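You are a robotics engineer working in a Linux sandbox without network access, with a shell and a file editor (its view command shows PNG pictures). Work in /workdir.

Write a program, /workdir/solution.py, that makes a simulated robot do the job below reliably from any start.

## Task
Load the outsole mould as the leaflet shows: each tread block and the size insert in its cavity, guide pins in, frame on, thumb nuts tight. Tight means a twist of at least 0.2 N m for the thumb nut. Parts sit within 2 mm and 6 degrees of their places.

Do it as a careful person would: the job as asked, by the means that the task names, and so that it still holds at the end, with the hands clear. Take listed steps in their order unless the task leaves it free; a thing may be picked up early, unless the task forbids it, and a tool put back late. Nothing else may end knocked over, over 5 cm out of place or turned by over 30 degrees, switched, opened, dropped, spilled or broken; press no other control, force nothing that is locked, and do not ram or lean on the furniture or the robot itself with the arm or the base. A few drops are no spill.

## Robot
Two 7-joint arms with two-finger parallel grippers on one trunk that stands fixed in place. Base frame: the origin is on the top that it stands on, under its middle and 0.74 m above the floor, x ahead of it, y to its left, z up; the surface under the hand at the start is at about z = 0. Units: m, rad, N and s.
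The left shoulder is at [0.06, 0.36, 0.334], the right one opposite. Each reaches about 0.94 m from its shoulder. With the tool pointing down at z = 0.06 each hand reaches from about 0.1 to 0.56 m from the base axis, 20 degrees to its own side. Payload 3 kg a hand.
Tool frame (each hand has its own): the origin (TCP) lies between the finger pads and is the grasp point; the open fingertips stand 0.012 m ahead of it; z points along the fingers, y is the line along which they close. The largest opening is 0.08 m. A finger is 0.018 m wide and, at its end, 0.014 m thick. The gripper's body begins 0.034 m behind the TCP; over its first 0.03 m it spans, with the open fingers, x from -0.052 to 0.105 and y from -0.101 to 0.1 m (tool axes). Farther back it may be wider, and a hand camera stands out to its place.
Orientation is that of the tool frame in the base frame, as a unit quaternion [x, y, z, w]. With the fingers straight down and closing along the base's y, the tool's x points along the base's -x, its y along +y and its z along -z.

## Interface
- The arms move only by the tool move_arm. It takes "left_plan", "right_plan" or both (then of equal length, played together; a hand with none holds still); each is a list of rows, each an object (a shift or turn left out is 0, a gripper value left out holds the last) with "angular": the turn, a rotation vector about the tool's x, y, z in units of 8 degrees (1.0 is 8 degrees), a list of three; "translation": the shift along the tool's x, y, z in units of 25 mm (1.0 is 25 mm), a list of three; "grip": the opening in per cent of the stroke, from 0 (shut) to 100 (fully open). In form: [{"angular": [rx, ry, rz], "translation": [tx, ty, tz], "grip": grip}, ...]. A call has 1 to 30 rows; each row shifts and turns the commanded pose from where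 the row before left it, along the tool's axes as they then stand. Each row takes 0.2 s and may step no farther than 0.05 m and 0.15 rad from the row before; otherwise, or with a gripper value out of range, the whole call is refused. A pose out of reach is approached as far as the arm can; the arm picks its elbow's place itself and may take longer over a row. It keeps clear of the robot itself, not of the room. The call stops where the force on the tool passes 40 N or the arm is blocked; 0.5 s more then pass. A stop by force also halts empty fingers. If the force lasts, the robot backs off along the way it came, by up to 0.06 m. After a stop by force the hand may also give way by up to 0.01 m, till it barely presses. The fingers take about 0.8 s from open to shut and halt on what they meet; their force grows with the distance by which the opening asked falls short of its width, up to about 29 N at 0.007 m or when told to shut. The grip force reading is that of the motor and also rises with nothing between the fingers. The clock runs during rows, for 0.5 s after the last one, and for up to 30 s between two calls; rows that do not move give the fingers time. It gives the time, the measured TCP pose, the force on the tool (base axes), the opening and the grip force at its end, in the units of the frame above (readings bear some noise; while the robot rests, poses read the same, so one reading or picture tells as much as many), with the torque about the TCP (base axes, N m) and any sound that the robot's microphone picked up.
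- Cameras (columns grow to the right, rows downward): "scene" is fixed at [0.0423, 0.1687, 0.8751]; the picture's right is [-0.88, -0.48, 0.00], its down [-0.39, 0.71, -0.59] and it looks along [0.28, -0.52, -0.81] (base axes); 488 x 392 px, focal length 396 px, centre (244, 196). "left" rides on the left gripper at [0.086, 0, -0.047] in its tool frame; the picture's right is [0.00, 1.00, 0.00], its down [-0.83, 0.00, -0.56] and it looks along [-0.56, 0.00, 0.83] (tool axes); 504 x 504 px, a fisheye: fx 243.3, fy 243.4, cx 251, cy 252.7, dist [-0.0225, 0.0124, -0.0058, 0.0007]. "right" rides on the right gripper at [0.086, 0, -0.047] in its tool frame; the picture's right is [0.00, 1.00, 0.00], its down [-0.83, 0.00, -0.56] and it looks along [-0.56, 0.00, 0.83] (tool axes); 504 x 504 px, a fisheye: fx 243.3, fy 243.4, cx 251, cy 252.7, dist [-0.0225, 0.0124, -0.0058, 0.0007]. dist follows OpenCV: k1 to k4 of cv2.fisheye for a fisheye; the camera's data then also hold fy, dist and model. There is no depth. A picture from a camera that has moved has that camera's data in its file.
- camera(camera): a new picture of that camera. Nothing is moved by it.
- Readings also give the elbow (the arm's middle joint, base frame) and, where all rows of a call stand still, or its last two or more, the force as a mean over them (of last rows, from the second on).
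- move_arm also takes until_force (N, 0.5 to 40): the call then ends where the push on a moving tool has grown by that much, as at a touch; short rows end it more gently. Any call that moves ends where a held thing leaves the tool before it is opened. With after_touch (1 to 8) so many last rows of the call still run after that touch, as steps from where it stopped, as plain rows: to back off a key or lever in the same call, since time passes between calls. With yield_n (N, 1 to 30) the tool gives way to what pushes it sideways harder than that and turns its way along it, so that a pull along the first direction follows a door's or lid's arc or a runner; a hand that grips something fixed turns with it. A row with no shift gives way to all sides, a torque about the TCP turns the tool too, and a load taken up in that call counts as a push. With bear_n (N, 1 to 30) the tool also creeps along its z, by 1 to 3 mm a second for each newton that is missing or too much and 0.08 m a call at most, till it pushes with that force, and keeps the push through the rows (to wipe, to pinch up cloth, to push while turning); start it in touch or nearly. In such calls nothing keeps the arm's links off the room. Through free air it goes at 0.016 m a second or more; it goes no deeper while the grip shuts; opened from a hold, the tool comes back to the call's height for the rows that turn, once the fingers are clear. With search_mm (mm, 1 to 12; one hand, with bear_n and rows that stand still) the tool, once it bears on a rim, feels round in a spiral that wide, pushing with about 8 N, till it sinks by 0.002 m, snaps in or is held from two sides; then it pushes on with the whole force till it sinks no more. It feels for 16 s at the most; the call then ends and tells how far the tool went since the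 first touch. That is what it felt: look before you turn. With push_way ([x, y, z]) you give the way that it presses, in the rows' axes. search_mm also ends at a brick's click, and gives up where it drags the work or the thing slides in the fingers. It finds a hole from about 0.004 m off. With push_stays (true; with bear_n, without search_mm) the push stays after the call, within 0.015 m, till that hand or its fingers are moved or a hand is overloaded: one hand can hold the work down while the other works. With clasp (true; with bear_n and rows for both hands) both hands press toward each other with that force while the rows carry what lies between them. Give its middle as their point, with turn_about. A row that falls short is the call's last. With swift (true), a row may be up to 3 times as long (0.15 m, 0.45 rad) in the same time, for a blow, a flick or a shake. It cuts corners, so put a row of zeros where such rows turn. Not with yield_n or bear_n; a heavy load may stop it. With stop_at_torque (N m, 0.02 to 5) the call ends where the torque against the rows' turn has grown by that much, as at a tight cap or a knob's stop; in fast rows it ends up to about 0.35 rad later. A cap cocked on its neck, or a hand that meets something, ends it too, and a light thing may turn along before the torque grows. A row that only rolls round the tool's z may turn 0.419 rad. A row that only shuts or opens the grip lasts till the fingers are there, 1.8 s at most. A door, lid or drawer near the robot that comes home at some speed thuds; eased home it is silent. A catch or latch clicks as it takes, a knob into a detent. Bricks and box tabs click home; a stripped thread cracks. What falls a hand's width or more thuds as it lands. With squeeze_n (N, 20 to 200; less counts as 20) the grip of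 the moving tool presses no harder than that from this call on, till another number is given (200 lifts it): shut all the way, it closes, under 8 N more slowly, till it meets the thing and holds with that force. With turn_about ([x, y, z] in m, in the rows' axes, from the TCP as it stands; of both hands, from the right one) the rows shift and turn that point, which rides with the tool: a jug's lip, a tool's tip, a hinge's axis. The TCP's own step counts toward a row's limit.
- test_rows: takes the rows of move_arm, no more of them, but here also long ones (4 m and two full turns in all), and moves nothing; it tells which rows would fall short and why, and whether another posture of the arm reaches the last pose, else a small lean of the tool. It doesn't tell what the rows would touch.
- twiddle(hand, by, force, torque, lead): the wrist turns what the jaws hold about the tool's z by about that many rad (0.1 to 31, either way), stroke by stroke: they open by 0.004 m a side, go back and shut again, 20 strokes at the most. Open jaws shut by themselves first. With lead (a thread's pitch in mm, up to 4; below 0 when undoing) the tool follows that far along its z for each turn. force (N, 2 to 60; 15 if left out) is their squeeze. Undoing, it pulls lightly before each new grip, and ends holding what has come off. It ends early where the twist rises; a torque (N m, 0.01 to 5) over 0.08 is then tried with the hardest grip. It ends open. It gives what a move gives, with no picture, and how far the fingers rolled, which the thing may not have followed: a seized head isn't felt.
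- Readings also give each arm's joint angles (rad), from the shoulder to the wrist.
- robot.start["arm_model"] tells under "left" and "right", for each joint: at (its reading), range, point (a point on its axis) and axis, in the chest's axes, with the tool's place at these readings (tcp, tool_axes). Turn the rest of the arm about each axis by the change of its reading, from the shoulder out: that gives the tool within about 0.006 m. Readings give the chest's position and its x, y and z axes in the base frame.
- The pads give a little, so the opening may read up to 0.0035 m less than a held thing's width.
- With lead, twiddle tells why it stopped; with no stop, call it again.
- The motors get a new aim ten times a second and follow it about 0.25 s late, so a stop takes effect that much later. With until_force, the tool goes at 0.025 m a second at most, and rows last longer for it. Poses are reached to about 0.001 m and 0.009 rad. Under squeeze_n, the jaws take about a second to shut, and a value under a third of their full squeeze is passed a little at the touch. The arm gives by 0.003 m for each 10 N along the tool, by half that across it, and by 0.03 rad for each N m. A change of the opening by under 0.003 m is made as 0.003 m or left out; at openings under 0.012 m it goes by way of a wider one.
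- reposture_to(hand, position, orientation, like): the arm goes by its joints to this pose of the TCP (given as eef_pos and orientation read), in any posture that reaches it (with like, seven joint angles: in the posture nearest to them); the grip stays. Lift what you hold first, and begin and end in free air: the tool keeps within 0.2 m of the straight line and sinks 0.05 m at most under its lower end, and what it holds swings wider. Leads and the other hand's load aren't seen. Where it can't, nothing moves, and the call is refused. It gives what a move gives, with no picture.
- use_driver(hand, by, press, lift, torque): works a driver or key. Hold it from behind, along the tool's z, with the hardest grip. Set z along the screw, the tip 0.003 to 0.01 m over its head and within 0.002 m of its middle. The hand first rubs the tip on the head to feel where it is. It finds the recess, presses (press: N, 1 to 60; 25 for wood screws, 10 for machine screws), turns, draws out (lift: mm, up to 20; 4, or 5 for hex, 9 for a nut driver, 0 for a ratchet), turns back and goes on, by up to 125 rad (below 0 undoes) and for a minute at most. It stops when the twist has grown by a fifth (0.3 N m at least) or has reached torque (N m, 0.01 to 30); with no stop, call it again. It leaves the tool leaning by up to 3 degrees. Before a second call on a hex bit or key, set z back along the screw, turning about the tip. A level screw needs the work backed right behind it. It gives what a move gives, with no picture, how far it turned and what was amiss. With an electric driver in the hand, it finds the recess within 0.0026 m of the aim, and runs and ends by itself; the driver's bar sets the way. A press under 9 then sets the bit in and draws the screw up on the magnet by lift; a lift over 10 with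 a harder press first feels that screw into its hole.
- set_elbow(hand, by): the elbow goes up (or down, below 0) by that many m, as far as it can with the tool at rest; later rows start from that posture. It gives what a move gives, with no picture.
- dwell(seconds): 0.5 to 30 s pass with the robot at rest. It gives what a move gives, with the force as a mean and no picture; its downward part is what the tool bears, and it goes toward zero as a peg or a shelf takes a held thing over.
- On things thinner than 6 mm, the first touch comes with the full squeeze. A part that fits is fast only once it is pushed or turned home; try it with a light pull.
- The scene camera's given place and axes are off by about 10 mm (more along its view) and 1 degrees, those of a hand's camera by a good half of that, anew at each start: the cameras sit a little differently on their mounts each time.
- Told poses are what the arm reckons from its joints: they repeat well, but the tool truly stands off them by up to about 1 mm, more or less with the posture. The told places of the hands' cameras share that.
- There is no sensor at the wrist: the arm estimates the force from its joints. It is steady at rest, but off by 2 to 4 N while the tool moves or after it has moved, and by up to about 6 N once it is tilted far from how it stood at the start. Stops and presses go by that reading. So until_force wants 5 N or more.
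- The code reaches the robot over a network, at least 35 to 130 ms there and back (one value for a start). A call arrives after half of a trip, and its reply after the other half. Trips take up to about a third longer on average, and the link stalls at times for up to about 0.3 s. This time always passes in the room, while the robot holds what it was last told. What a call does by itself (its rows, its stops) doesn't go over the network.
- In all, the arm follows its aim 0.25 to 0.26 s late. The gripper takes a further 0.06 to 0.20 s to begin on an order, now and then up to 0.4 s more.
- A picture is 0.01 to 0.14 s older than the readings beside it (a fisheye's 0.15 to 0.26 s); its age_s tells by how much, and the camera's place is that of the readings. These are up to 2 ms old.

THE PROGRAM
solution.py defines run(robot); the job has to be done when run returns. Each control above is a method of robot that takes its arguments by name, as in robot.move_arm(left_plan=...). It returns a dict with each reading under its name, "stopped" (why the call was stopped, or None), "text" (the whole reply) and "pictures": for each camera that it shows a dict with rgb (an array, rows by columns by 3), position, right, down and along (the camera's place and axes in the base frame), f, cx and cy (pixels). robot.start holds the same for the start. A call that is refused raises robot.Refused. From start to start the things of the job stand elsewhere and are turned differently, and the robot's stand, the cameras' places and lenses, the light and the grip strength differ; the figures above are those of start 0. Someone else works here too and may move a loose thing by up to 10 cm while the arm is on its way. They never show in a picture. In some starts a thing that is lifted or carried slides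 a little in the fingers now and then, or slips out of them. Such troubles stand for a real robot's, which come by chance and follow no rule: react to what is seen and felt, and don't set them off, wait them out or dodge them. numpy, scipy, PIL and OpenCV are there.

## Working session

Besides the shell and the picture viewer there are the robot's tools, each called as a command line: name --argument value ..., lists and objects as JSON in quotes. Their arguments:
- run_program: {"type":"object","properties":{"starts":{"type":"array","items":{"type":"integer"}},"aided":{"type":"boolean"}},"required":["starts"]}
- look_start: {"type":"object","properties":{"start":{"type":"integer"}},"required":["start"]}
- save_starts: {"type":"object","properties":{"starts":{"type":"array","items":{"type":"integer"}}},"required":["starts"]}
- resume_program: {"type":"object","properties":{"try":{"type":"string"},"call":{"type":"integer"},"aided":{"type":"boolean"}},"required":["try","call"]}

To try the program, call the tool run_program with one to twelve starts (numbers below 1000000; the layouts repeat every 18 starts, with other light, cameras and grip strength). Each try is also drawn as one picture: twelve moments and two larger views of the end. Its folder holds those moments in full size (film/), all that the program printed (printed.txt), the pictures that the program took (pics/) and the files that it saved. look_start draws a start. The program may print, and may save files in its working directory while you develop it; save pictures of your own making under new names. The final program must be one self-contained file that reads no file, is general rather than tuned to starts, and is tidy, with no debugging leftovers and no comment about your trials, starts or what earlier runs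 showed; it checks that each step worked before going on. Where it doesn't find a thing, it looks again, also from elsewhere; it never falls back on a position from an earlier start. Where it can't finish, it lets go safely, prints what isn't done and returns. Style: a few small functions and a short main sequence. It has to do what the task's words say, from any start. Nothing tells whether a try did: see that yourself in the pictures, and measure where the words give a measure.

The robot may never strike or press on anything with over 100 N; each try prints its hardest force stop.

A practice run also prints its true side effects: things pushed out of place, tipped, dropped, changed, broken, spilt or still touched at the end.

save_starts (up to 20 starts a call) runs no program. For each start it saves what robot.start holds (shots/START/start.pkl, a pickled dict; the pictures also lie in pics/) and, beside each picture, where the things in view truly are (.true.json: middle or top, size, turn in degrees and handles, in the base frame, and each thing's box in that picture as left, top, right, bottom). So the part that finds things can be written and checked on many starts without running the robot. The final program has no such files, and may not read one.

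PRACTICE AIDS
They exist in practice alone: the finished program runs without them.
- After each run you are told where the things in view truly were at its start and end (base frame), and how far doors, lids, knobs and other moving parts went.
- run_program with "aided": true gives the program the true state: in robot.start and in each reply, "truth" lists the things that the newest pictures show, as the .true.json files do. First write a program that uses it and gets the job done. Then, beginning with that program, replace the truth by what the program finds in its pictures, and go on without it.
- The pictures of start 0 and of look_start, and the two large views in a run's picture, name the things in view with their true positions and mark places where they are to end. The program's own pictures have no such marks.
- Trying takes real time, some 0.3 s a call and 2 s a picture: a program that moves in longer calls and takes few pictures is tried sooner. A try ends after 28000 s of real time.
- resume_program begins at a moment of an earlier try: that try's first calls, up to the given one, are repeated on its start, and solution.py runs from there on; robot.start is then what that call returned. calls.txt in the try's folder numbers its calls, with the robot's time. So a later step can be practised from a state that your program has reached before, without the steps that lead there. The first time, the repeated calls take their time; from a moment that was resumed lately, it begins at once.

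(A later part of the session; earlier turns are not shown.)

```bash
cd /workdir; cat src/z_main.py; cat src/f_search.py
```

```text
# ---------------------------------------------------------------- the job

def move_on(cell, part, ways, cramped):
    """Move a part to its place if one of the ways can take it there, else to a free spot; tells whether it could."""
    direct = ways and upright(part.pose) and not cramped and direct_plan(cell, part, part.pose, ways, ways[0][0] + 2.5)
    plan = direct or relay_plan(cell, part, ways, cramped)
    if plan:
        arm, hold, begin, end = plan
        print('  ', 'direct' if direct else 'relay', part.name, arm.name, 'tilt', round(slant(begin.at @ hold.tool @ DOWN)), round(slant(end.at @ hold.tool @ DOWN)), 'slant', round(slant(begin.at)), round(slant(end.at)), 'width', round(hold.width * 1000), f'{hold.cost:.1f} {begin.cost:.1f} {end.cost:.1f}', end.sweep or '')  #DBG
        take(cell, part, arm, hold, begin)
        if direct:
            (start_thread if part in cell.nuts else insert)(cell, arm, end)
        else:
            set_aside(arm, end)
    return bool(plan)


def neighbours(cell, part, point):
    """The other loose parts close to a point, nearest first."""
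    loose = [(np.linalg.norm(other.middle - point), other) for other in cell.fillings + cell.nuts
             if other is not part and other.pose is not None and not other.done]
    return [other for distance, other in sorted(loose, key=lambda near: near[0]) if distance < 0.1]


def advance_frame(cell):
    """Load the frame; if the hands have no room at its ends, slide it or move aside what lies there."""
    frame = cell.frame
    plan = frame_plan(cell, frame.pose)
    if plan:
        return load_frame(cell, plan)
    plan = slide_plan(cell, frame.pose)
    if plan:
        return slide_frame(cell, *plan)
    near = [other for rail in END_RAILS for other in neighbours(cell, frame, apply(frame.pose, rail))]
    if not any(move_on(cell, other, (), cramped) for cramped in (False, True) for other in near):
        frame.lose()
        raise Trouble("it is out of reach")


def advance(cell, part):
    """Make one move toward loading a part; loose parts that lie on the mould or in the way go first."""
    if part.turned:
        return tighten(cell, part)
    for other in cell.parts:
        if other is not part and other.last is not None:
            with contextlib.suppress(Trouble):
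                find(cell, other)
    strays = [other for other in cell.parts if not (other in (part, cell.frame) or other.done) and cell.on_mould(other)]
    if not strays and part in cell.fillings + cell.pins:
        fell_home(cell, part)
    part = strays[0] if strays else part
    find(cell, part)
    if part is cell.frame:
        return advance_frame(cell)
    if part.done:
        return
    ways = () if strays else finishes(cell, part)
    crowded = part.middle if ways or strays else apply(cell.mould, part.place[:3, 3])
    movers = [(part, ways)] * bool(ways or strays) + [(other, ()) for other in neighbours(cell, part, crowded)]
    if not any(move_on(cell, *mover, cramped) for mover in movers for cramped in (False, True)):
        part.lose()
        raise Trouble("it is out of reach")


def let_go(cell, arm):
    """Put down what a hand holds: on a free spot if it can get there, else on whatever is below it."""
    if arm.load and arm.load.part is not cell.frame:
        for end in itertools.islice(landings(cell, arm.load.part, arm, arm.load.hold, 3), 0, 30, 10):
            with contextlib.suppress(Trouble):
                if arm.load:
                    set_aside(arm, end)
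    if arm.load:
        part, _, held = arm.load
        with contextlib.suppress(Trouble):
            arm.feel(shift(z=-part.solid.lowest(arm.aim @ held)) @ arm.aim, step=0.005)
        part.lose(apply(arm.tool @ held, part.solid.centre))
    if arm.load or arm.gap > 3 * MM and arm.reading("grasp_force") > 8:
        arm.grip(arm.gap + SPREAD)


def load(cell, part):
    """Bring a part to its place, with fresh tries where something goes wrong."""
    for _ in range(30):
        mark(cell, part.name)  #DBG
        try:
            advance(cell, part)
        except Trouble as trouble:
            print(f"{part.name}: {trouble}")
            for arm in cell.arms:
                let_go(cell, arm)
        if part.done or part.stuck:
            break
    if not part.done:
        raise Trouble(f"the {part.name} could not be loaded")


def stand_clear(cell):
    for arm in (cell.active, cell.active.other):
        with contextlib.suppress(Trouble):
            let_go(cell, arm)
            arm.travel(arm.rest)
            arm.grip(STROKE)


def carry_on(cell):  #DBG
    try:  #DBG
        for part in cell.parts:  #DBG
            if not part.done: load(cell, part)  #DBG
    except Trouble as trouble:  #DBG
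        print(f"Stopped: {trouble}.")  #DBG
    stand_clear(cell)  #DBG
    print("Not done:", ", ".join(part.name for part in cell.parts if not part.done) or "nothing")  #DBG
def run(robot):
    cell = Cell(robot)
    try:
        find_mould(cell)
        for arm in cell.arms[::-1]:
            calibrate(cell, arm)
        survey(cell)
        for part in cell.parts:
            load(cell, part)
    except (Trouble, robot.Refused) as trouble:
        print(f"Stopped: {trouble}.")
    mark(cell, 'end')  #DBG
    stand_clear(cell)
    print("Not done:", ", ".join(part.name for part in cell.parts if not part.done) or "nothing")


# ---------------------------------------------------------------- finding the parts

def sightings(cell, views):
    """Patches that may be loose parts, each as the nearest view shows it: colour, point, view."""
    found, kept = [], []
    for view in views:
        found += [(*patch, view) for patch in patches(view, np.append(view.eye[:2], 10 * MM), 0.85 * view.eye[2])]
    fixed = LEAFLET.placed(cell.leaflet) + NEIGHBOURS.placed(cell.mould) + FITTINGS.placed(cell.mould)[2:4]
    for colour, point, view in sorted(found, key=lambda f: np.linalg.norm(f[1] - f[2].eye)):
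        hiding = fixed + (MOULD.placed(cell.mould) if colour in ("grey", "black") else [])
        if (cell.in_workplace(point) and not crosses(hiding, point[None], view.eye)[0]
                and all(colour != other[0] or np.linalg.norm(point - other[1]) > 0.015 for other in kept)):
            kept.append((colour, point, view))
    return kept


def explained(cell, colour, point, view):
    """Whether the line of sight through a point meets a known part of that colour."""
    return any(np.linalg.norm(np.cross(unit(point - view.eye), part.middle - point)) < 0.016
               for part in cell.parts if part.colour == colour and part.pose is not None)


def assign(cell, part, T):
    """Note a part's pose; what was thought to lie there is somewhere else."""
    lowest = part.solid.lowest(T)
    part.pose = shift(z=-lowest) @ T if lowest < 2.5 * MM else T
    for other in cell.kin(part.colour):
        if other is not part and other.pose is not None and np.linalg.norm(other.middle - part.middle) < 0.014:
            other.pose = None


def notice(cell, views):
    """Note the blocks that stand plainly on the table in the views; gives the other patches, likeliest first."""
    tried = []
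    for colour, point, view in sightings(cell, views):
        if cell.kin(colour) and not explained(cell, colour, point, view):
            tried.append((*recognise(cell.kin(colour), point, view), (colour, point, view)))
    noted, puzzles, pieces = set(), [], cell.pieces()
    for share, T, part, sighting in best(tried, None):
        _, point, view = sighting
        plain = share > 0.7 and upright(T) and not crosses(pieces, point[None], view.eye)[0]
        if plain and not part.round and part not in noted:
            assign(cell, part, T)
            noted.add(part)
            print(f'   noticed {part.name} {share:.2f}', (apply(inv(cell.mould), part.middle) * 1000).round(), truth_of(part, T))  #DBG
        else:
            puzzles.append(sighting)
    return puzzles


def all_round(cell, point, distance):
    """Slanting views of a point from three sides."""
    views = []
    for _ in range(3):
        view = cell.peek(point, distance, tilts=(0, 14, 28, 42, -20), aslants=(36, 52, 12), unlike=views)
        views += [view] if view else []
    return views


def bare(cell, view, earlier=None):
    """A view that shows only the edges which nothing known explains."""
    known = [(MOULD, cell.mould), (MOULD, shift(z=-6 * MM) @ cell.mould), (FITTINGS, cell.mould)]
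    known += [(part.solid, part.pose) for part in cell.parts if part.pose is not None]
    known += [(FRAME, shift(z=-8 * MM) @ cell.frame.pose)] if cell.frame.pose is not None else []
    return view.without(known, earlier)


def appraise(cell, part, T, views):
    """How well a part at a pose fits the views; less if it would float, lie in something or have the wrong colour."""
    points, middle = apply(T, part.solid.points), apply(T, part.solid.centre if part.round else part.core)
    pieces, lowest = cell.pieces(part), points[:, 2].min()
    views = [view.behind(pieces, middle, 0.04) for view in views]
    share, T, _ = settle(part, T, views, freedom(part), reaches=(1.5,))
    balls, inner = as_balls(points), middle + 0.5 * (points - middle)
    tints = np.concatenate([view.sample(view.tint, view.project(inner)[None])[0, view.shows(inner)] for view in views])
    floats = min(piece_gaps(pieces, balls).min(), lowest) > 4 * MM
    sunk = piece_gaps(pieces, balls[points[:, 2] > lowest + 7 * MM]).min() < -2 * MM or lowest < -3 * MM
    tinted = tints.sum() / max(len(tints), 1) / (0.9 if part in cell.pins else 0.55)
    return share * min(tinted, 1) ** 2 - (0.3 if part in cell.pins else 0.15) * (floats or sunk), T, part


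def identify(cell, parts, point, views):
    """Note which of the parts, all of one colour, the views show near a point."""
    first, stand = parts[0], cell.stand_under(parts[0], point)
    fits = [] if stand is None else [(np.median([in_stand(first, stand, view)[0] for view in views]), stand, first)]
    views = [bare(cell, view).tinted(first.colour) for view in views]
    guesses = [guess for part in parts for guess in puzzle_out(part, point, views)]
    for mouth in cell.mould @ PIN_MOUTHS if first in cell.pins else ():
        guesses += leaning(first, mouth, views) if np.linalg.norm(mouth[:3, 3] - point) < 0.05 else []
    fits += [appraise(cell, part, T, views) for _, T, part in guesses]
    share, T, part = best(fits, 1)[0]
    print(f'   examined {part.name} {share:.2f} slant {slant(T):.0f}', (apply(inv(cell.mould) @ T, part.solid.centre) * 1000).round(1), len(views), truth_of(part, T), 'call', REC.n)  #DBG
    if share > (0.37 if part in cell.pins else 0.48):
        assign(cell, part, T)


def examine(cell, parts, point):
    """Look closely from several sides for one of the parts near a point."""
    point = np.append(point[:2], PLATE_TOP)
    views = all_round(cell, point, 0.16)
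    if views[1:]:
        identify(cell, parts, point, views)


def on_top(cell, point, view):
    """A point near the table, or where the line of sight to it meets what lies on the mould or frame."""
    hidden = crosses(cell.pieces(), point[None], view.eye)[0]
    return point + hidden * (view.eye - point) * 0.014 / (view.eye[2] - point[2])


def clear_up(cell, puzzles, wanted):
    """Examine the patches that may be one of the wanted parts."""
    for colour, point, view in puzzles:
        lost = [part for part in cell.kin(colour) if part.pose is None]
        if set(lost) & set(wanted) and not explained(cell, colour, point, view):
            examine(cell, lost, on_top(cell, point, view))


def glance(cell, part, point):
    """Look for a part round a point."""
    if part is cell.frame:
        views = all_round(cell, point * [1, 1, 0], 0.22)
        fits = [spot_frame(views[i:] + views[:i]) for i in range(len(views))]
        part.pose = max(fits + [(part.pose, 0.5)], key=lambda f: f[1])[0]
        print('   frame', [round(f[1], 2) for f in fits], part.pose is not None and (fmt(inv(cell.mould) @ part.pose), truth_of(part, part.pose)))  #DBG
    elif part in cell.pins:
        examine(cell, [part], point)
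    else:
        clear_up(cell, notice(cell, filter(None, [cell.peek(point * [1, 1, 0], 0.25)])), [part])


def odd_spots(cell, part, pairs, compare):
    """Where views show edges of a part's colour that nothing known explains, nor their earlier views if compared."""
    spots, points = [], []
    for view, earlier in pairs:
        view = bare(cell, view, earlier if compare else None).tinted(part.colour)
        view.screens = view.screens + LEAFLET.placed(cell.leaflet) + NEIGHBOURS.placed(cell.mould)
        spots += [(plainness, on_top(cell, point, view)) for plainness, point in oddities(view, 0.8 * view.eye[2])]
    for _, point in best(spots, None):
        if cell.in_workplace(point) and all(np.linalg.norm(point - other) > 0.03 for other in points):
            points.append(point)
    print('   spots', [(apply(inv(cell.mould), p)[:2] * 1000).round().astype(int).tolist() for p in points[:6]], 'call', REC.n)  #DBG
    return points


def hunt(cell, part):
    """Look over the whole table again: first at what is new since the survey, then at all that is unexplained."""
    pairs = []
    for earlier in cell.overview:
        with contextlib.suppress(Trouble):
            pairs.append((earlier.again(), earlier))
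    puzzles = notice(cell, [view for view, _ in pairs])
    for compare in (True, False):
        for point in odd_spots(cell, part, pairs, compare)[:4] if part.pose is None else ():
            if part.pose is None:
                examine(cell, [part], point)
        clear_up(cell, puzzles * compare, [part])


def find(cell, part):
    """Make sure of where a part is: look round where it was last, then all over the table, then from elsewhere."""
    if part.pose is None and part.last is not None:
        if cell.frame.pose is not None and not cell.frame.done and np.linalg.norm(part.last - cell.frame.middle) < 0.18:
            glance(cell, cell.frame, cell.frame.middle)
        glance(cell, part, part.last)
    if part.pose is None and part is not cell.frame:
        hunt(cell, part)
    for point in apply(cell.mould, LOOKOUTS):
        if part.pose is None:
            glance(cell, part, point)
    if part.pose is None:
        part.stuck, part.last = part.last is None, None
        raise Trouble("it is not to be seen")


def survey(cell):
    """Find everything on the table."""
    cell.overview = views = list(filter(None, (cell.peek(point, 0.28) for point in apply(cell.mould, LOOKOUTS))))
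    cell.leaflet = max((fit(LEAFLET, cell.mould @ shift(u, 0.352), views, (8, 8, 0, 0, 0, 2), (6, 4, 2.5, 1.5))
                        for u in np.arange(-0.1, 0.101, 0.01)), key=lambda f: f[1])[0]
    T, share = spot_frame([min(views, key=lambda view: np.linalg.norm(view.eye - apply(cell.mould, 0.16 * Y)))])
    print('frame', round(share, 2), as_six(inv(cell.mould) @ T) * 1000, 'leaflet', as_six(inv(cell.mould) @ cell.leaflet) * 1000)  #DBG
    cell.frame.pose = T if share > 0.5 else None
    for pin, stand in zip(cell.pins, PIN_STANDS):
        pin.pose = cell.mould @ stand
    clear_up(cell, notice(cell, views), cell.fillings + cell.nuts)
    for part in cell.parts:
        with contextlib.suppress(Trouble):
            find(cell, part)
        part.stuck = False
```

```bash
cd /workdir; cat src/e_cell.py
```

```text
# ---------------------------------------------------------------- the workplace as the robot knows it

class Cell:
    """The robot, its latest readings and where things were last seen."""

    def __init__(self, robot):
        self.robot, self.readings = robot, dict(robot.start)
        self.rng = np.random.default_rng(0)
        self.arms = [Arm(self, name) for name in ("left", "right")]
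        self.active = self.arms[1]
        self.feet = np.vstack([arm.chain.balls[arm.chain.link == 0] for arm in self.arms])
        self.mould = self.leaflet = None
        self.overview = []
        self.fillings = [cavity_part(name, colour, outline) for name, (_, colour, outline) in CAVITIES.items()]
        self.pins = [guide_pin(f"{end} guide pin", hole) for end, hole in zip(("heel", "toe"), PIN_HOLES)]
        self.frame = Part("frame", "blue", FRAME, (0, 0, 20), 0, FRAME_BULK)
        self.nuts = [thumb_nut(f"{side} thumb nut", stud) for side, stud in zip(("far", "near"), STUDS)]
        self.parts = self.fillings + self.pins + [self.frame] + self.nuts

    def call(self, control, **arguments):
        """Use a control; tells whether a stop that was asked for ended it. Any other stop is trouble."""
        reply = getattr(self.robot, control)(**arguments)
        self.readings.update(reply)
        stopped = reply["stopped"] or ""
        trouble = "" if "asked" in stopped or "until_force" in arguments and "force" in stopped else stopped
        for arm in self.arms:
            arm.known.clear()
            if f"{arm.name} hand out of reach" in reply["text"]:
                arm.shun(arm.aim)
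                arm.aim, trouble = arm.tool, f"the {arm.name} arm falls short"
            if "force" in trouble and f"{arm.name}_plan" in arguments:
                arm.shun(arm.aim)
            if stopped and (f"{arm.name}_plan" in arguments or arguments.get("hand") == arm.name):
                arm.aim = arm.tool
            if arm.load and (arm.gap < 3 * MM or f"({arm.name} hand): the held thing left" in stopped):
                arm.load.part.lose(arm.tool[:3, 3])
                arm.load, trouble = None, f"it slipped out of the {arm.name} hand"
                print('   SLIP at', (apply(inv(self.mould), arm.tool[:3, 3]) * 1000).round(), 'call', REC.n)  #DBG
        if trouble:
            raise Trouble(trouble)
        return bool(stopped)

    def boxes(self):
        """What the arms have to keep clear of."""
        if self.mould is None:
            return [(shift(z=-0.3), (2, 2, 0.5)), (shift(1.0, 0, 0), (0.42, 2, 0.27))]
        leaflet, half = (self.mould @ shift(y=0.352), 0.27) if self.leaflet is None else (self.leaflet, 0.214)
        board = leaflet @ shift(y=-0.099) @ turn(X, -28) @ shift(0, 0.065, 0.15), (half, 0.065, 0.155)
        return [TABLE, board] + [(self.mould @ T, half) for T, half in NEIGHBOURS.boxes]

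    def pieces(self, but=None):
        """The low things on the table as convex pieces, leaving out one part or solid."""
        things = [(MOULD, self.mould), (FITTINGS, self.mould)] + [(p.bulk, p.pose) for p in self.parts if p is not but]
        return [piece for solid, T in things if T is not None and solid is not but for piece in solid.placed(T)]

    def clearance(self, T, gap, part):
        """How far a hand at T with that gap between its fingers keeps from all on the table but the part."""
        balls = hand_balls(T, gap)
        centres, radii = balls[None, :, :3], balls[:, 3]
        margins = np.where(np.arange(len(balls))[::-1] < len(HAND_BALLS), BODY_MARGIN - 2 * MM, FINGER_MARGIN)
        room = min(box_gap(centres, radii, self.boxes()[1:] + MAST)[0] - 2 * MM,
                   ball_gap(centres, radii + margins, self.feet[None, :, :3], self.feet[:, 3])[0])
        return min(room, piece_gaps(self.pieces(part), balls).min()) if room > 0 else room

    def in_workplace(self, point):
        u, v, _ = apply(inv(self.mould), point)
        return (abs(u) < 0.5 and -0.28 < v and box_gap(point[None, None], np.zeros(1), self.boxes()[1:] + MAST)[0] > 0
                and (np.linalg.norm(self.feet[:, :3] - point, axis=1) > self.feet[:, 3] + 0.01).all())

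    def on_mould(self, part):
        return part.middle is not None and bool((abs(apply(inv(self.mould), part.middle)[:2]) < (0.16, 0.075)).all())

    def stand_under(self, part, point):
        """Where a pin would stand in a stand close to a point, if the part is a pin and there is such a stand."""
        near = [self.mould @ T for T in PIN_STANDS if np.linalg.norm((apply(inv(self.mould @ T), point))[:2]) < 0.03]
        return near[0] if near and part in self.pins else None

    def kin(self, colour):
        return [part for part in self.parts if part.colour == colour and not part.done]

    def use(self, arm):
        """Make room for an arm by sending the other to its rest."""
        if abs(arm.other.joints - arm.other.rest).max() > 0.3:
            arm.other.travel(arm.other.rest)
        self.active = arm

    def peek(self, point, distance, arms=None, yaws=range(0, 360, 30), tilts=(19, 0, 35), aslants=(19,), unlike=()):
        """Take a picture of a point from the handiest pose at that distance, from another side than some views.

        The line of sight is aslant of the fingers; the first of the tilts and of the aslants is preferred."""
        options = []
        for arm, yaw, tilt, aslant in itertools.product(arms or self.arms, yaws, tilts, aslants):
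            T = turn(Z, yaw) @ turn(Y, tilt) @ DOWN
            sight = apply(T @ turn(Y, -aslant), Z)
            T[:3, 3] = point - apply(T, arm.lens[:3, 3]) - distance * sight
            likeness = max([sight @ unit(point - view.eye) for view in unlike] + [0.6])
            cost, q = arm.posture_for([T]) if likeness < 0.9 else (np.inf, None)
            if np.isfinite(cost) and arm.leeway(q, self.boxes())[0, 2] > 0.02:
                cost += 0.1 * abs(q - arm.joints).sum() + (arm is not self.active) + 8 * likeness
                options.append((cost + 0.01 * abs(tilt - tilts[0]) + 0.02 * abs(aslant - aslants[0]), arm, q))
        for _, arm, q in sorted(options, key=lambda option: option[0])[:3]:
            with contextlib.suppress(Trouble):
                return arm.look_from(q)
        return None


def spot_pattern(view, feature, drawing, yaws):
    """The pose at the mould's top level at which a drawing (outlines and values) best fits a picture's feature."""
    size = 3 * MM
    flat, seen, grid = rectify(view, view.rgb, np.append(view.eye[:2], PLATE_TOP), 0.5, size)
    tone = np.log(flat.clip(0) + 12) @ np.float32(feature)
    tone = cv2.GaussianBlur(np.where(seen, tone - np.median(tone[seen]), 0), (0, 0), 1)
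    places = []
    for yaw in yaws:
        pattern = np.zeros((121, 121), np.float32)
        for outline, value in drawing:
            corners = outline @ turn(Z, yaw)[:2, :2].T * MM / size + 60
            cv2.fillPoly(pattern, [np.round(corners * 16).astype(np.int32)], value, shift=4)
        plate = abs(pattern)
        match, mean, square = (cv2.matchTemplate(t, k / plate.sum(), cv2.TM_CCORR) for t, k in (
            (tone, pattern - plate * pattern.sum() / plate.sum()), (tone, plate), (tone ** 2, plate)))
        match /= np.sqrt((square - mean ** 2).clip(0) + 0.02)
        row, column = np.unravel_index(match.argmax(), match.shape)
        places.append((match.max(), shift(*grid[row + 60, column + 60, :2]) @ turn(Z, yaw)))
    return max(places, key=lambda place: place[0])[1]


def spot_mould(view, yaws):
    """The mould's pose in one picture, by the pattern of its dark cavities, and how well it fits."""
    T = spot_pattern(view, (1 / 3,) * 3, [(PLATE, 1)] + [(c[2], -1) for c in CAVITIES.values()], yaws)
    sight = (view.eye - T[:3, 3]) / view.eye[2]
    fits = [fit(MOULD, shift(*sight * rise) @ T, [view], (8, 8, 8, 1, 1, 2), (5, 4, 3, 2, 1.5))
            for rise in np.array([0, -5, 5, -10, 10, -15, 15]) * MM]
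    return max(fits, key=lambda f: f[1])


def spot_frame(views):
    """The frame's pose, by its blue rails in the first of the views, and how well it fits them all."""
    T = spot_pattern(views[0], (-1, 0, 1), [(oblong(330, 160), -1), (PLATE, 1), (OPENING, -1)], range(0, 360, 3))
    sight = (views[0].eye - T[:3, 3]) / views[0].eye[2]
    guesses = [shift(*sight * (z - 12) * MM + 12 * MM * Z) @ T for z in (0, 12, 24, 36)]
    leans = [turn(X, roll) @ turn(Y, pitch) for roll in (0, 8, -8, 16, -16) for pitch in (0, 6, -6)]
    for slack, tilts in (((5, 5, 2, 1, 0.5, 2), leans[:1]), ((5, 5, 5, 4, 2, 2), leans)):
        fits = [fit(FRAME, guess @ tilt, views, slack, (6, 4, 3, 2, 1.5)) for tilt in tilts for guess in guesses]
        T, share = max(fits, key=lambda f: f[1])
        if share > 0.7:
            break
    return T, share


def level(T, z=0.0):
    return shift(T[0, 3], T[1, 3], z) @ turn(Z, heading(T))


def find_mould(cell):
    for arm in cell.arms:
        arm.move(shift(-0.06, 0, max(0.36 - arm.aim[2, 3], 0)) @ arm.aim)
    for y in (-0.2, 0.2, -0.45, 0.0, 0.45):
        view = cell.peek(np.array([0.28, y, 0]), 0.4)
        T, share = spot_mould(view, range(0, 360, 4)) if view else (None, 0)
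        if share > 0.5:
            cell.mould = level(T)
            return
    raise Trouble("the mould is not to be seen")


def calibrate(cell, arm):
    """Work out how the arm's camera truly sits, from pictures of the mould taken from several sides."""
    corners = raised(oblong(0.2, 0.1), PLATE_TOP)
    seen, x = [], np.zeros(9)

    def mould(x):
        return cell.mould @ nudge([x[6], x[7], 0, 0, 0, x[8]])

    def misses(x):
        return np.concatenate([(apply(told @ nudge(x[:6]), local) - apply(mould(x), corners)).ravel()
                               for told, local in seen] + [0.03 * x])

    for yaw, distance, along in ((0, 0.24, -0.08), (90, 0.19, 0.12), (180, 0.19, -0.08), (-90, 0.19, 0.12)):
        points = (apply(cell.mould, np.array([-u * arm.chain.side, 0, PLATE_TOP])) for u in (along, 0.0, 0.1))
        view = next(filter(None, (cell.peek(p, distance, [arm], (yaw, yaw - 30, yaw + 30)) for p in points)), None)
        T, share = spot_mould(view, heading(cell.mould) + np.array([-2, 0, 2])) if view else (None, 0)
        print('   view', yaw, round(share, 2))  #DBG
        if share > 0.5:
            seen.append((view.told, apply(inv(view.pose) @ T, corners)))
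            x = least_squares(misses, x, x_scale=0.01).x
            arm.mount = nudge(x[:6])
    if len(seen) < 2:
        raise Trouble(f"the {arm.name} camera does not see the mould")
    print(arm.name, len(seen), 'mount', (x * 1000).round(1), 'rms', (misses(x).std() * 1000).round(2))  #DBG
    cell.mould = mould(x)
    print('mould', cell.mould[:2, 3] * 1000, heading(cell.mould))  #DBG
```

```bash
cd /workdir; cat src/h_moves.py
```

```text
# ---------------------------------------------------------------- picking up and setting down

PITCH, THREAD, TIGHT, GIVE = 1.3 * MM, 8 * MM, 0.45, 0.05 * MM


def confirm(cell, part, at, view):
    """The exact pose of a part that a close view should show at a pose; notes it if it lies otherwise."""
    middle = apply(at, part.solid.centre)
    view = view.behind(cell.pieces(part), middle, 0.04)
    stand = cell.stand_under(part, middle)
    if stand is not None and upright(at):
        share, T, seen = in_stand(part, stand, view)
        T = pose(at[:3, :3], T[:3, 3])
    else:
        _, T, _ = trace(part, [at], [view], lattice(1, 5, 5, 0) * MM, 1)[0]
        share, T, seen = settle(part, T, [view], (3, 3, 0.5, 0.5, 0.5, 0 if part.round and upright(at) else 3))
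    flat = slant(at) < 3 and not part.round
    if flat:
        rival = recognise(cell.kin(part.colour), middle + (10 * MM - part.solid.centre[2]) * Z, view)
        share, T, seen = rival if rival[0] > share + 0.08 else (share, T, seen)
    print(f'   confirm {seen.name} {share:.2f}', fmt(inv(at) @ T), truth_of(part, T))  #DBG
    part.lose()
    there = seen is part and share > 0.35 and np.all(np.less(apart(at, T), (0.0045 + 0.003 * (stand is not None), 6)))
    if there or flat and upright(T) and share > 0.7:
        assign(cell, seen, T)
    if not there:
        raise Trouble("it is not where it was seen")
    return T


def grasp(part, arm, hold, at):
    """Lower the open fingers round a part at a pose and shut them on it."""
    T, final = at @ hold.tool, hold.outcome or hold
    part.lose()
    arm.move(shift(z=LIFT) @ T, rest=2, gap=hold.width + SPREAD)
    width = arm.grip(0) if arm.feel(T, step=0.004) < 2.5 * MM else 0
    print(f'   grip {width * 1000:.1f} of {final.width * 1000:.1f}', fmt(inv(T) @ arm.tool))  #DBG
    if not max(0.5 * final.width, 4 * MM) < width < final.width + 4 * MM:
        arm.grip(hold.width + SPREAD)
        arm.shun(T)
        raise Trouble("it is not between the fingers")
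    held = inv(arm.tool) @ T @ inv(final.tool)
    held[1, 3] = inv(final.tool)[1, 3]
    arm.load = Load(part, final, held)


def take(cell, part, arm, hold, begin):
    """Go to a part, look at it once more and grip it."""
    cell.use(arm)
    arm.approach(begin.posture)
    if arm.gap < hold.width + SPREAD - 2 * MM:
        arm.grip(hold.width + SPREAD)
    at = confirm(cell, part, begin.at, arm.look())
    if cell.clearance(at @ hold.tool, hold.width + SPREAD, part) < -0.5 * MM:
        raise Trouble("the fingers have no room there")
    grasp(part, arm, hold, at)


def set_aside(arm, end):
    """Set the held part down on the table."""
    part, hold, held = arm.load
    arm.approach(end.posture)
    T = end.at @ inv(held)
    arm.move(shift(z=LIFT) @ T)
    if arm.feel(T, beyond=1 * MM, step=0.003) > 8 * MM:
        arm.shun(T)
        raise Trouble("something lies where it is to be set down")
    arm.grip(hold.width + SPREAD)
    part.pose = level(end.at)
    if slant(end.at) > TOPPLE:
        part.lose(apply(end.at, part.solid.centre))


def line_up(cell, arm, end):
    """Bring the hand above a place; gives that place as the arm reckons it, by a look at the mould or frame."""
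    arm.approach(end.posture)
    view = arm.look()
    solid, T = (FRAME, cell.frame.pose) if cell.frame.done else (MOULD, cell.mould)
    things = [(part.solid, part.pose) for part in cell.fillings + cell.pins + cell.nuts if part.done or part.turned]
    things += [(arm.load.part.solid, view.tool @ arm.load.pose)] if arm.load else []
    view.screens += [piece for other, at in things for piece in other.placed(at)]
    seen, share = fit(solid, T, [view], (1.5, 1.5, 1, 0.2, 0.2, 0.5), (3, 2, 1.5))
    print(f'   mould {share:.2f}', fmt(inv(T) @ seen))  #DBG
    return seen @ inv(T) @ end.at if share > 0.4 else end.at


def probes(arm, goal):
    """The tool's poses that put its load at a goal: as it was gripped, then as if it sat a little off in the pads."""
    T = goal @ inv(arm.load.pose)
    offsets = MM * np.array([(0, 0), (2.5, 0), (-2.5, 0), (0, 1.5), (0, -1.5), (5, 0), (-5, 0)])
    return [shift(*slide * np.cross(T[:3, 1], Z) + across * T[:3, 1]) @ T for slide, across in offsets]


def height_over(arm, T, point):
    """Press the shut fingertips, turned as at T, on a point; gives how far above it they meet something."""
    T = touching(T, point)
    above = max(arm.aim[2, 3] - T[2, 3], 0.009)
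    arm.move(shift(z=T[2, 3] + above - arm.aim[2, 3]) @ arm.aim, shift(z=above) @ T, step=0.02, rest=1)
    arm.grip(0)
    return arm.feel(T, beyond=3 * MM, step=0.0015)


def seated(part, arm, goal, tool):
    """Feel whether the top of a part stands as high as it does in its place."""
    height = height_over(arm, tool, apply(goal, part.top * Z))
    print(f'   height {height * 1000:.1f} tilt {slant(tool @ DOWN):.0f}', arm.reading('force'), truth_of(part, goal))  #DBG
    return abs(height) < 2 * MM


def fell_home(cell, part):
    """Feel whether a part that was lost above its place has dropped into it."""
    goal = cell.mould @ part.place
    if part.pose is None and part.last is not None and np.linalg.norm((part.last - goal[:3, 3])[:2]) < 0.03:
        for _, arm, hold, end in finishes(cell, part)[:1]:
            cell.use(arm)
            arm.approach(end.posture)
            if seated(part, arm, end.at, end.at @ hold.tool):
                part.pose, part.done = end.at, True


def insert(cell, arm, end):
    """Set the held part into its place in the mould; takes it up again if it does not sit."""
    part, hold, _ = arm.load
    goal, depth = line_up(cell, arm, end), PLATE_TOP - part.place[2, 3]
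    tries = probes(arm, goal)
    arm.move(shift(z=LIFT) @ tries[0])
    for T in tries:
        arm.move(shift(z=depth + 7 * MM) @ T, step=0.02)
        height = arm.feel(T, beyond=2 * MM)
        print(f'   down {height * 1000:.1f}', fmt(inv(goal) @ arm.tool @ arm.load.pose), arm.reading('force'), truth_of(part, goal))  #DBG
        if height < 0.4 * depth:
            break
        arm.move(shift(z=depth + 7 * MM) @ T)
    else:
        raise Trouble("it does not go in")
    arm.grip(hold.width + SPREAD)
    part.lose(apply(goal, part.solid.centre))
    if not seated(part, arm, goal, T):
        arm.move(shift(z=0.01) @ arm.aim)
        grasp(part, arm, hold, shift(z=max(height, 0)) @ T @ inv(hold.tool))
        raise Trouble("it does not sit in its place")
    part.pose, part.done = end.at, True


def stroke(arm, goal, tool, start, stop, height, by=15, **options):
    """Turn the tool round a stud from one angle to another (degrees, clockwise)."""
    angles = np.linspace(start, stop, int(np.ceil(abs(stop - start) / by)) + 1)
    return arm.move(*(shift(z=height) @ goal @ turn(Z, -angle) @ tool for angle in angles[1:]), **options)


def start_thread(cell, arm, end):
    """Set the held nut on its stud and turn it till it resists a light pull."""
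    nut, hold, _ = arm.load
    goal = line_up(cell, arm, end)
    tries = probes(arm, goal)
    arm.move(shift(z=LIFT) @ tries[0])
    for T in tries:
        arm.move(shift(z=THREAD + 6 * MM) @ T, step=0.02)
        arm.feel(shift(z=THREAD) @ T, beyond=1.5 * MM)
        print('   down', fmt(inv(goal) @ arm.tool @ arm.load.pose), arm.reading('force'), truth_of(arm.load.part, goal))  #DBG
        stroke(arm, goal, inv(goal) @ T, 0, end.sweep, THREAD - 1.5 * MM)
        low = arm.tool[2, 3]
        arm.move(shift(z=5.5 * MM) @ arm.aim, step=0.002)
        print('   pull', round((arm.tool[2, 3] - low) * 1000, 1), arm.reading('force'), truth_of(arm.load.part, goal))  #DBG
        if arm.tool[2, 3] - low < 2.5 * MM:
            nut.pose, nut.turned = end.at, end.sweep
            arm.move(shift(z=-4.5 * MM) @ arm.aim)
            arm.grip(hold.width + SPREAD)
            stroke(arm, goal, hold.tool, end.sweep, 0, LIFT)
            return
        stroke(arm, goal, inv(goal) @ T, end.sweep, 0, THREAD + 6 * MM)
    raise Trouble("it does not take the thread")


def creep(arm, goal, tool, sweep):
    """Turn a nut bit by bit till the wrist meets the torque or the fingers ride over its knurls: angle, whether so."""
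    gap = arm.gap
    for angle in range(15, sweep + 1, 15):
        stopped = stroke(arm, goal, tool, angle - 15, angle, 0, by=5, stop_at_torque=TIGHT)
        print('   creep', angle, stopped, round((arm.gap - gap) * 1000, 1), fmt(inv(goal @ turn(Z, -angle) @ tool) @ arm.tool), arm.reading('force'), arm.reading('ft_torque')[2])  #DBG
        if stopped or abs(arm.gap - gap) > 0.7 * MM:
            return angle, True
    return angle, False


def run_down(nut, arm, goal, hold, sweep):
    """Turn a nut stroke by stroke till it holds firm in three grips running; gives the last angle."""
    firm = 0
    while firm < 3:
        height = max(THREAD - 1.5 * MM - PITCH * nut.turned / 360, 0)
        arm.grip(0)
        if height > 0:
            angle = sweep
            stroke(arm, goal, hold.tool, 0, sweep, height)
            print('   stroke', round(arm.gap * 1000, 1), fmt(inv(shift(z=height) @ goal @ turn(Z, -angle) @ hold.tool) @ arm.tool), arm.reading('force'), arm.reading('ft_torque')[2])  #DBG
            goal = shift(*GIVE * arm.reading("force").clip(-12, 12) * (X + Y)) @ goal
        else:
            angle, holds_firm = creep(arm, goal, hold.tool, sweep)
            firm = (firm + 1) * holds_firm
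        nut.turned += angle
        arm.grip(hold.width + SPREAD)
        if nut.turned > 12 * 360:
            nut.stuck = True
            raise Trouble("it does not come tight")
        if firm < 3:
            stroke(arm, goal, hold.tool, angle, 0, max(height - PITCH * sweep / 360, 0), rest=2)
    print('   tight after', nut.turned)  #DBG
    return angle


def tighten(cell, nut):
    """Turn a nut that is on its stud tight, and feel that it has come down on the frame."""
    for _, arm, hold, end in finishes(cell, nut)[:1]:
        cell.use(arm)
        goal = line_up(cell, arm, end)
        arm.move(shift(z=LIFT) @ goal @ hold.tool, rest=2, gap=hold.width + SPREAD)
        arm.feel(shift(z=max(THREAD - 1.5 * MM - PITCH * nut.turned / 360, 0)) @ goal @ hold.tool, step=0.004)
        angle = run_down(nut, arm, goal, hold, end.sweep)
        nut.done = seated(nut, arm, goal, goal @ turn(Z, -angle) @ hold.tool)
    if not nut.done:
        raise Trouble("it is not down on the frame")
```

```bash
cd /workdir; cat src/c_vision.py
```

```text
# ---------------------------------------------------------------- pictures

GAMMA, DARK, FAINT, CHROMA, GLINT = 1.6, 0.02, 0.1, 2.0, 0.12
NORMALS = circle(1, corners=16)[:8]


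def vivid(colours):
    """Colours with their hue made to count for more than their brightness."""
    return CHROMA * colours - (CHROMA - 1) * colours.mean(-1, keepdims=True)


def ridge_index(pixels, normals):
    return abs(normals @ NORMALS.T).argmax(1), *pixels.round().astype(int).T[::-1]


class View:
    """One picture of a hand's camera, the camera's pose and what stands between the camera and the scene."""

    def __init__(self, picture, mount=np.eye(4)):
        axes = np.column_stack([picture["right"], picture["down"], picture["along"]])
        self.told = pose(Rotation.from_matrix(axes).as_matrix(), picture["position"])
        self.pose = self.told @ mount
        self.screens = []
        self.rgb = picture["rgb"].astype(np.float32)
        self.light = (self.rgb / 255) ** GAMMA
        self.focal = np.array([picture["f"], picture["fy"]])
        self.middle = np.array([picture["cx"], picture["cy"]])
        self.dist = picture["dist"]

    def ridges(self):
        """For each of the NORMALS and each pixel, how plainly an edge runs across that normal there."""
        tone = vivid(cv2.GaussianBlur(np.log(self.rgb + 12), (0, 0), 1.0))
        right, down = np.gradient(tone, axis=(1, 0))
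        across = np.array([np.sqrt(dot(slope, slope)) for slope in (x * right + y * down for x, y in NORMALS.tolist())])
        return np.sqrt((across - np.roll(across, 4, 0)).clip(0))

    @property
    def eye(self):
        return self.pose[:3, 3]

    def project(self, points):
        c = (points - self.eye) @ self.pose[:3, :3]
        r = np.hypot(c[..., 0], c[..., 1]) + 1e-12
        a = np.arctan2(r, c[..., 2])
        bent = a * np.polyval([*self.dist[::-1], 1], a.clip(0, 1.5) ** 2)
        return self.middle + self.focal * c[..., :2] * (bent / r)[..., None]

    def sample(self, image, pixels):
        pixels = pixels.astype(np.float32)
        return cv2.remap(image, pixels[..., 0], pixels[..., 1], cv2.INTER_CUBIC)

    def shows(self, points):
        """Which points lie in the picture with nothing known in front of them."""
        pixels = self.project(points)
        seen = ((pixels > 6) & (pixels < np.array(self.rgb.shape[1::-1]) - 7)).all(-1)
        seen &= np.linalg.norm(pixels - self.middle, axis=-1) < 1.04 * self.focal[0]
        seen[seen] = ~crosses(self.screens, points[seen], self.eye)
        return seen

    def behind(self, pieces, point, radius):
        """The same view, knowing of those of the pieces that may hide something round a point."""
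        view = copy.copy(self)
        sight = np.column_stack([np.linspace(point, self.eye, 20), np.linspace(radius, 0.01, 20)])
        view.screens = self.screens + list(itertools.compress(pieces, piece_gaps(pieces, sight) < 0))
        return view

    def edges(self, solid, T):
        """The solid's visible edge points, their pixels, the edges' normals in the picture and their weights."""
        points, ways, weight = solid.edges(apply(inv(T), self.eye))
        seen = self.shows(apply(T, points))
        points, ways, weight = points[seen], ways[seen], weight[seen]
        pixels = self.project(apply(T, points))
        along = unit(self.project(apply(T, points + ways * 0.1 * MM)) - pixels)
        return points, pixels, along[:, ::-1] * [1, -1], weight

    def without(self, things, earlier=None):
        """The same view less the ridges of known things (solids, poses) and of an earlier view from the same pose."""
        view, known = copy.copy(self), np.zeros(self.ridges.shape, np.uint8)
        for solid, T in things:
            _, pixels, normals, _ = self.edges(solid, T)
            known[ridge_index(pixels, normals)] = 1
        view.ridges = self.ridges * (maximum_filter(known, (5, 7, 7), mode="wrap") == 0)
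        if earlier:
            view.ridges *= maximum_filter(earlier.ridges, (3, 5, 5), mode="wrap") < 0.75 * self.ridges
        return view

    def blurred(self, size):
        """The same view with its ridges spread over that many pixels and nothing known to hide them."""
        view = copy.copy(self)
        view.screens, patch = [], np.ones((size, size))
        view.ridges = np.array([cv2.GaussianBlur(cv2.dilate(ridge, patch), (0, 0), size / 4) for ridge in self.ridges])
        return view

    def tinted(self, colour):
        """The same view with only the ridges in and round its `tint`, the pixels of a colour."""
        view = copy.copy(self)
        view.tint = cv2.medianBlur(hues(self.rgb)[colour].astype(np.uint8), 3)
        view.ridges = self.ridges * cv2.dilate(view.tint, np.ones((7, 7)))
        return view

    def find_edges(self, pixels, normals, reach):
        """How far along each normal the plainest edge lies (px), and its contrast."""
        steps = np.arange(-reach - 1, reach + 1.01, 0.25)
        line = self.sample(self.light, pixels[:, None] + steps[:, None] * normals[:, None])
        change = np.linalg.norm(vivid(line[:, 4:] - line[:, :-4]), axis=-1)
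        contrast = (change / (np.linalg.norm(line[:, 4:] + line[:, :-4], axis=-1) / 2 + DARK))[:, 1:-1]
        before, at, after, steps = change[:, :-2], change[:, 1:-1], change[:, 2:], steps[3:-3]
        peak = (at >= before) & (at > after)
        best = np.arange(len(at)), (peak * np.sqrt(contrast) * np.exp(-0.5 * (steps / reach) ** 2)).argmax(1)
        fine = 0.125 * (before - after)[best] / np.minimum((before - 2 * at + after)[best], -1e-9)
        return steps[best[1]] + fine.clip(-0.2, 0.2), (contrast * peak)[best]

    def meet(self, solid, T, lag, reach):
        """The solid's edge points, the picture's edges next to them, their normals, weights and sureness."""
        points, pixels, normals, weight = self.edges(solid, T)
        offset, contrast = self.find_edges(pixels + lag, normals, reach) if len(points) else np.zeros((2, 0))
        return points, pixels + lag + offset[:, None] * normals, normals, weight, (contrast / FAINT - 0.5).clip(0, 1)


def fit(solid, T, views, slack, reaches=(4, 2.5, 1.5), about=np.eye(4)):
    """Move a solid till its edges meet those in the views; slack (mm, degrees) is its freedom in the frame `about`.

    Several views may disagree by a pixel or so. Gives the pose and the share of the edges that were met."""
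    slack = np.append(np.multiply(slack, np.repeat([MM, np.pi / 180], 3)), [0.4 * (len(views) > 1)] * 2 * len(views))
    free, x, share = np.flatnonzero(slack), np.zeros(len(slack)), 0.0

    def moved(x):
        return T @ about @ nudge(x[:6]) @ inv(about)

    def misses(x):
        now = moved(x)
        return np.concatenate([dot(view.project(apply(now, points)) + lag - found, normals)
                               for view, lag, (points, found, normals, *_) in zip(views, x[6:].reshape(-1, 2), met)])

    for reach in reaches:
        met = [view.meet(solid, moved(x), lag, reach) for view, lag in zip(views, x[6:].reshape(-1, 2))]
        weights, sure = (np.concatenate([m[i] for m in met]) for i in (3, 4))
        if len(weights) < 12:
            return T, 0.0
        J = np.column_stack([(misses(x + 1e-6 * e) - misses(x)) / 1e-6 for e in np.eye(len(x))[free]])
        for _ in range(3):
            miss = misses(x)
            w = weights * sure / (1 + (miss / (0.25 * reach)) ** 2) ** 2
            H = J.T @ (J * w[:, None]) + np.diag(slack[free] ** -2.0)
            x[free] -= np.linalg.solve(H, J.T @ (w * miss) + x[free] / slack[free] ** 2)
        share = np.average(sure * np.exp(-0.5 * (misses(x) / 0.6) ** 2), weights=weights)
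    return moved(x), share


def rectify(view, image, point, half, size):
    """An image of the view laid on a level square round a point (rows along y), which of it shows, and its points."""
    steps = np.arange(-half, half + 1e-9, size)
    grid = point + np.stack([*np.meshgrid(steps, steps), np.zeros((len(steps),) * 2)], -1)
    return view.sample(image, view.project(grid)), view.shows(grid), grid


def hues(rgb):
    """For each of the parts' colours, which pixels may have it; steel shows by its glints."""
    red, green, blue = np.moveaxis(np.log(rgb.clip(0) + 12), -1, 0)
    warm, yellow = red - green, green - blue
    plain = (abs(warm) < 0.2) & (abs(yellow) < 0.25)
    glints = plain & (cv2.morphologyEx(cv2.GaussianBlur(green, (0, 0), 1), cv2.MORPH_TOPHAT, np.ones((9, 9))) > GLINT)
    return {"brass": (yellow > 0.42) & (abs(warm - 0.17) < 0.22), "orange": (yellow > 0.35) & (warm > 0.45),
            "black": plain, "grey": plain, "steel": maximum_filter(glints, 9)}


def patches(view, point, half):
    """The colours and middles of the part-sized patches round a point, on the level of that point."""
    size = 1.5 * MM
    flat, seen, grid = rectify(view, view.rgb, point, half + 0.04, size)
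    flat = cv2.medianBlur(flat.clip(0), 5)
    darker = cv2.morphologyEx(np.log(flat[..., 0] + 12), cv2.MORPH_BLACKHAT, np.ones((35, 35)))
    masks = hues(flat)
    masks.update(black=masks["black"] & (darker > 0.85), grey=masks["grey"] & (darker > 0.22) & (darker < 0.9))
    del masks["steel"]
    found = []
    for colour, mask in masks.items():
        mask = cv2.morphologyEx((mask & seen).astype(np.uint8), cv2.MORPH_CLOSE, np.ones((3, 3)))
        if colour == "brass":
            mask = binary_fill_holes(mask).astype(np.uint8)
        depth = cv2.GaussianBlur(cv2.distanceTransform(mask, cv2.DIST_L2, 5), (0, 0), 1.5) * size
        peaks = (depth == cv2.dilate(depth, np.ones((15, 15)))) & (depth < 24 * MM)
        peaks &= depth > (5.5 if colour == "brass" else 8) * MM
        points, weights = grid[depth > 3 * MM], depth[depth > 3 * MM]
        for peak in grid[peaks]:
            for _ in range(3):
                near = np.linalg.norm(points - peak, axis=-1) < 0.024
                peak = np.average(points[near], 0, weights[near])
            if abs(peak - point).max() < half:
                found.append((colour, peak))
    return found


def oddities(view, half):
    """The points on the table below a view round which it shows many ridges: plainness, point."""
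    ridges = (view.ridges.max(0) - 0.22).clip(0, 0.1)
    flat, seen, grid = rectify(view, ridges, np.append(view.eye[:2], 12 * MM), half, 2 * MM)
    scores = cv2.GaussianBlur(flat * seen, (0, 0), 6)
    peaks = seen & (scores == maximum_filter(scores, 17)) & (scores > 0.004)
    return list(zip(scores[peaks], grid[peaks]))


def trace(part, poses, views, shifts, keep, stride=1):
    """The poses that, after their best shifts, lay a part's edges best on the views' ridges: score, pose, part."""
    middle, guesses = apply(poses[0], part.solid.centre), []
    steps = [(view.project(middle + shifts) - view.project(middle)).round().astype(int) for view in views]
    lags = [np.unique(step @ [1, view.rgb.shape[1]], return_inverse=True) for step, view in zip(steps, views)]
    for T in poses:
        scores, total = 0, 12.0 / stride
        for view, (lag, which) in zip(views, lags):
            _, pixels, normals, weight = (values[::stride] for values in view.edges(part.solid, T))
            places = np.ravel_multi_index(ridge_index(pixels, normals), view.ridges.shape)
            scores += (weight.astype(np.float32) @ view.ridges.take(places[:, None] + lag, mode="clip"))[which]
            total += weight.sum()
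        guesses.append((scores.max() / total, shift(*shifts[scores.argmax()]) @ T, part))
    return best(guesses, keep)


def settle(part, T, views, slack=(3, 3, 0.7, 0.5, 0.5, 6), **options):
    """Fit a part with its freedom given in level axes through its middle: share of the edges met, pose, part."""
    return *fit(part.solid, T, views, slack, about=inv(T) @ shift(*apply(T, part.solid.centre)), **options)[::-1], part


def best(guesses, count):
    return sorted(guesses, key=lambda guess: -guess[0])[:count]


def lattice(step, *reaches):
    """The points of a grid within the ellipsoid of those reaches."""
    points = np.array(list(itertools.product(*(np.arange(-reach, reach + 1e-9, step) for reach in reaches))))
    return points[np.linalg.norm(points / np.maximum(reaches, 1e-9), axis=1) < 1.45]


def recognise(parts, point, view):
    """The part standing flat that best explains the patch at a point: share of the edges met, pose, part."""
    guesses = []
    for part in parts:
        poses = [shift(*point - 10 * MM * Z) @ turn(Z, yaw) @ side for side in part.sides for yaw in part.yaws(12)]
        guesses += trace(part, poses, [view], lattice(2, 6, 6, 0) * MM, 8)
    return max((settle(part, T, [view]) for _, T, part in best(guesses, 8)), key=lambda f: f[0] + 0.05 * upright(f[1]))


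def in_stand(pin, stand, view):
    """Fit a pin that stands in a stand, going by the plainer edges of the stand: share, pose, pin."""
    T = fit(STAND, stand, [view], (3, 3, 0.3, 0, 0, 0.3), (5, 3, 1.5))[0]
    view = view.behind(STAND.placed(T), T[:3, 3], 0.04)
    return best([settle(pin, shift(*by) @ T, [view], (1, 1, 0.1, 0, 0, 0), reaches=(1.5, 1.5))
                 for by in lattice(1, 1, 1, 0) * MM], 1)[0]


def leaning(pin, mouth, views):
    """The poses that best fit a pin that leans with its foot caught in the mouth of a hole: share, pose, pin."""
    poses = [mouth @ turn(Z, yaw) @ turn(Y, lean) @ shift(z=-5 * MM)
             for lean in range(22, 60, 6) for yaw in range(0, 360, 8)]
    guesses = trace(pin, poses, [view.blurred(3) for view in views], lattice(1.5, 3, 3, 1.5) * MM, 6, 2)
    return [settle(pin, T, views, (1.5, 1.5, 1, 4, 4, 4)) for _, T, _ in guesses]


def attitudes(part, point):
    """Poses in which a part may have come to lie near a point; a pin stands or lies level on something."""
    centred = shift(*-part.solid.centre)
    if part.colour == "steel":
        lying = [turn(Z, yaw) @ turn(Y, 90) @ centred for yaw in range(0, 180, 10)]
        return ([shift(*point[:2], z * MM) for z in (0, 20)]
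                + [shift(*point[:2], z * MM) @ T for z in (5, 25, 29) for T in lying])
    return [shift(*point) @ turn(Z, way) @ turn(Y, lean) @ turn(Z, yaw) @ centred for lean in range(0, 181, 18)
            for way in np.linspace(0, 360, int(20 * np.sin(np.radians(lean))) + 1, endpoint=False)
            for yaw in part.yaws(20)]


def freedom(part):
    """In which of the six ways a part's pose may differ from its attitudes."""
    return np.array([1, 1, 0, 0, 0, 1] if part.colour == "steel" else [1] * 6)


def puzzle_out(part, point, views):
    """The poses that best fit a part lying anyhow near a point, from coarse to fine: share, pose, part."""
    free = freedom(part)
    shifts = lattice(3.5, *free[:3] * (28, 28, 14)) * MM
    guesses = trace(part, attitudes(part, point), [view.blurred(5) for view in views], shifts, 40, 3)
    poses = [shift(*middle) @ nudge([0, 0, 0, *wobble]) @ shift(*-middle) @ T for _, T, _ in guesses
             for middle in [apply(T, part.solid.centre)] for wobble in np.radians(lattice(8, *free[3:] * 8))]
    guesses = trace(part, poses, [view.blurred(3) for view in views], lattice(1.5, *free[:3] * 4.5) * MM, 12, 2)
    return [settle(part, T, views, free * (3, 3, 3, 10, 10, 10), reaches=(5, 4, 2.5, 1.5)) for _, T, _ in guesses]
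```

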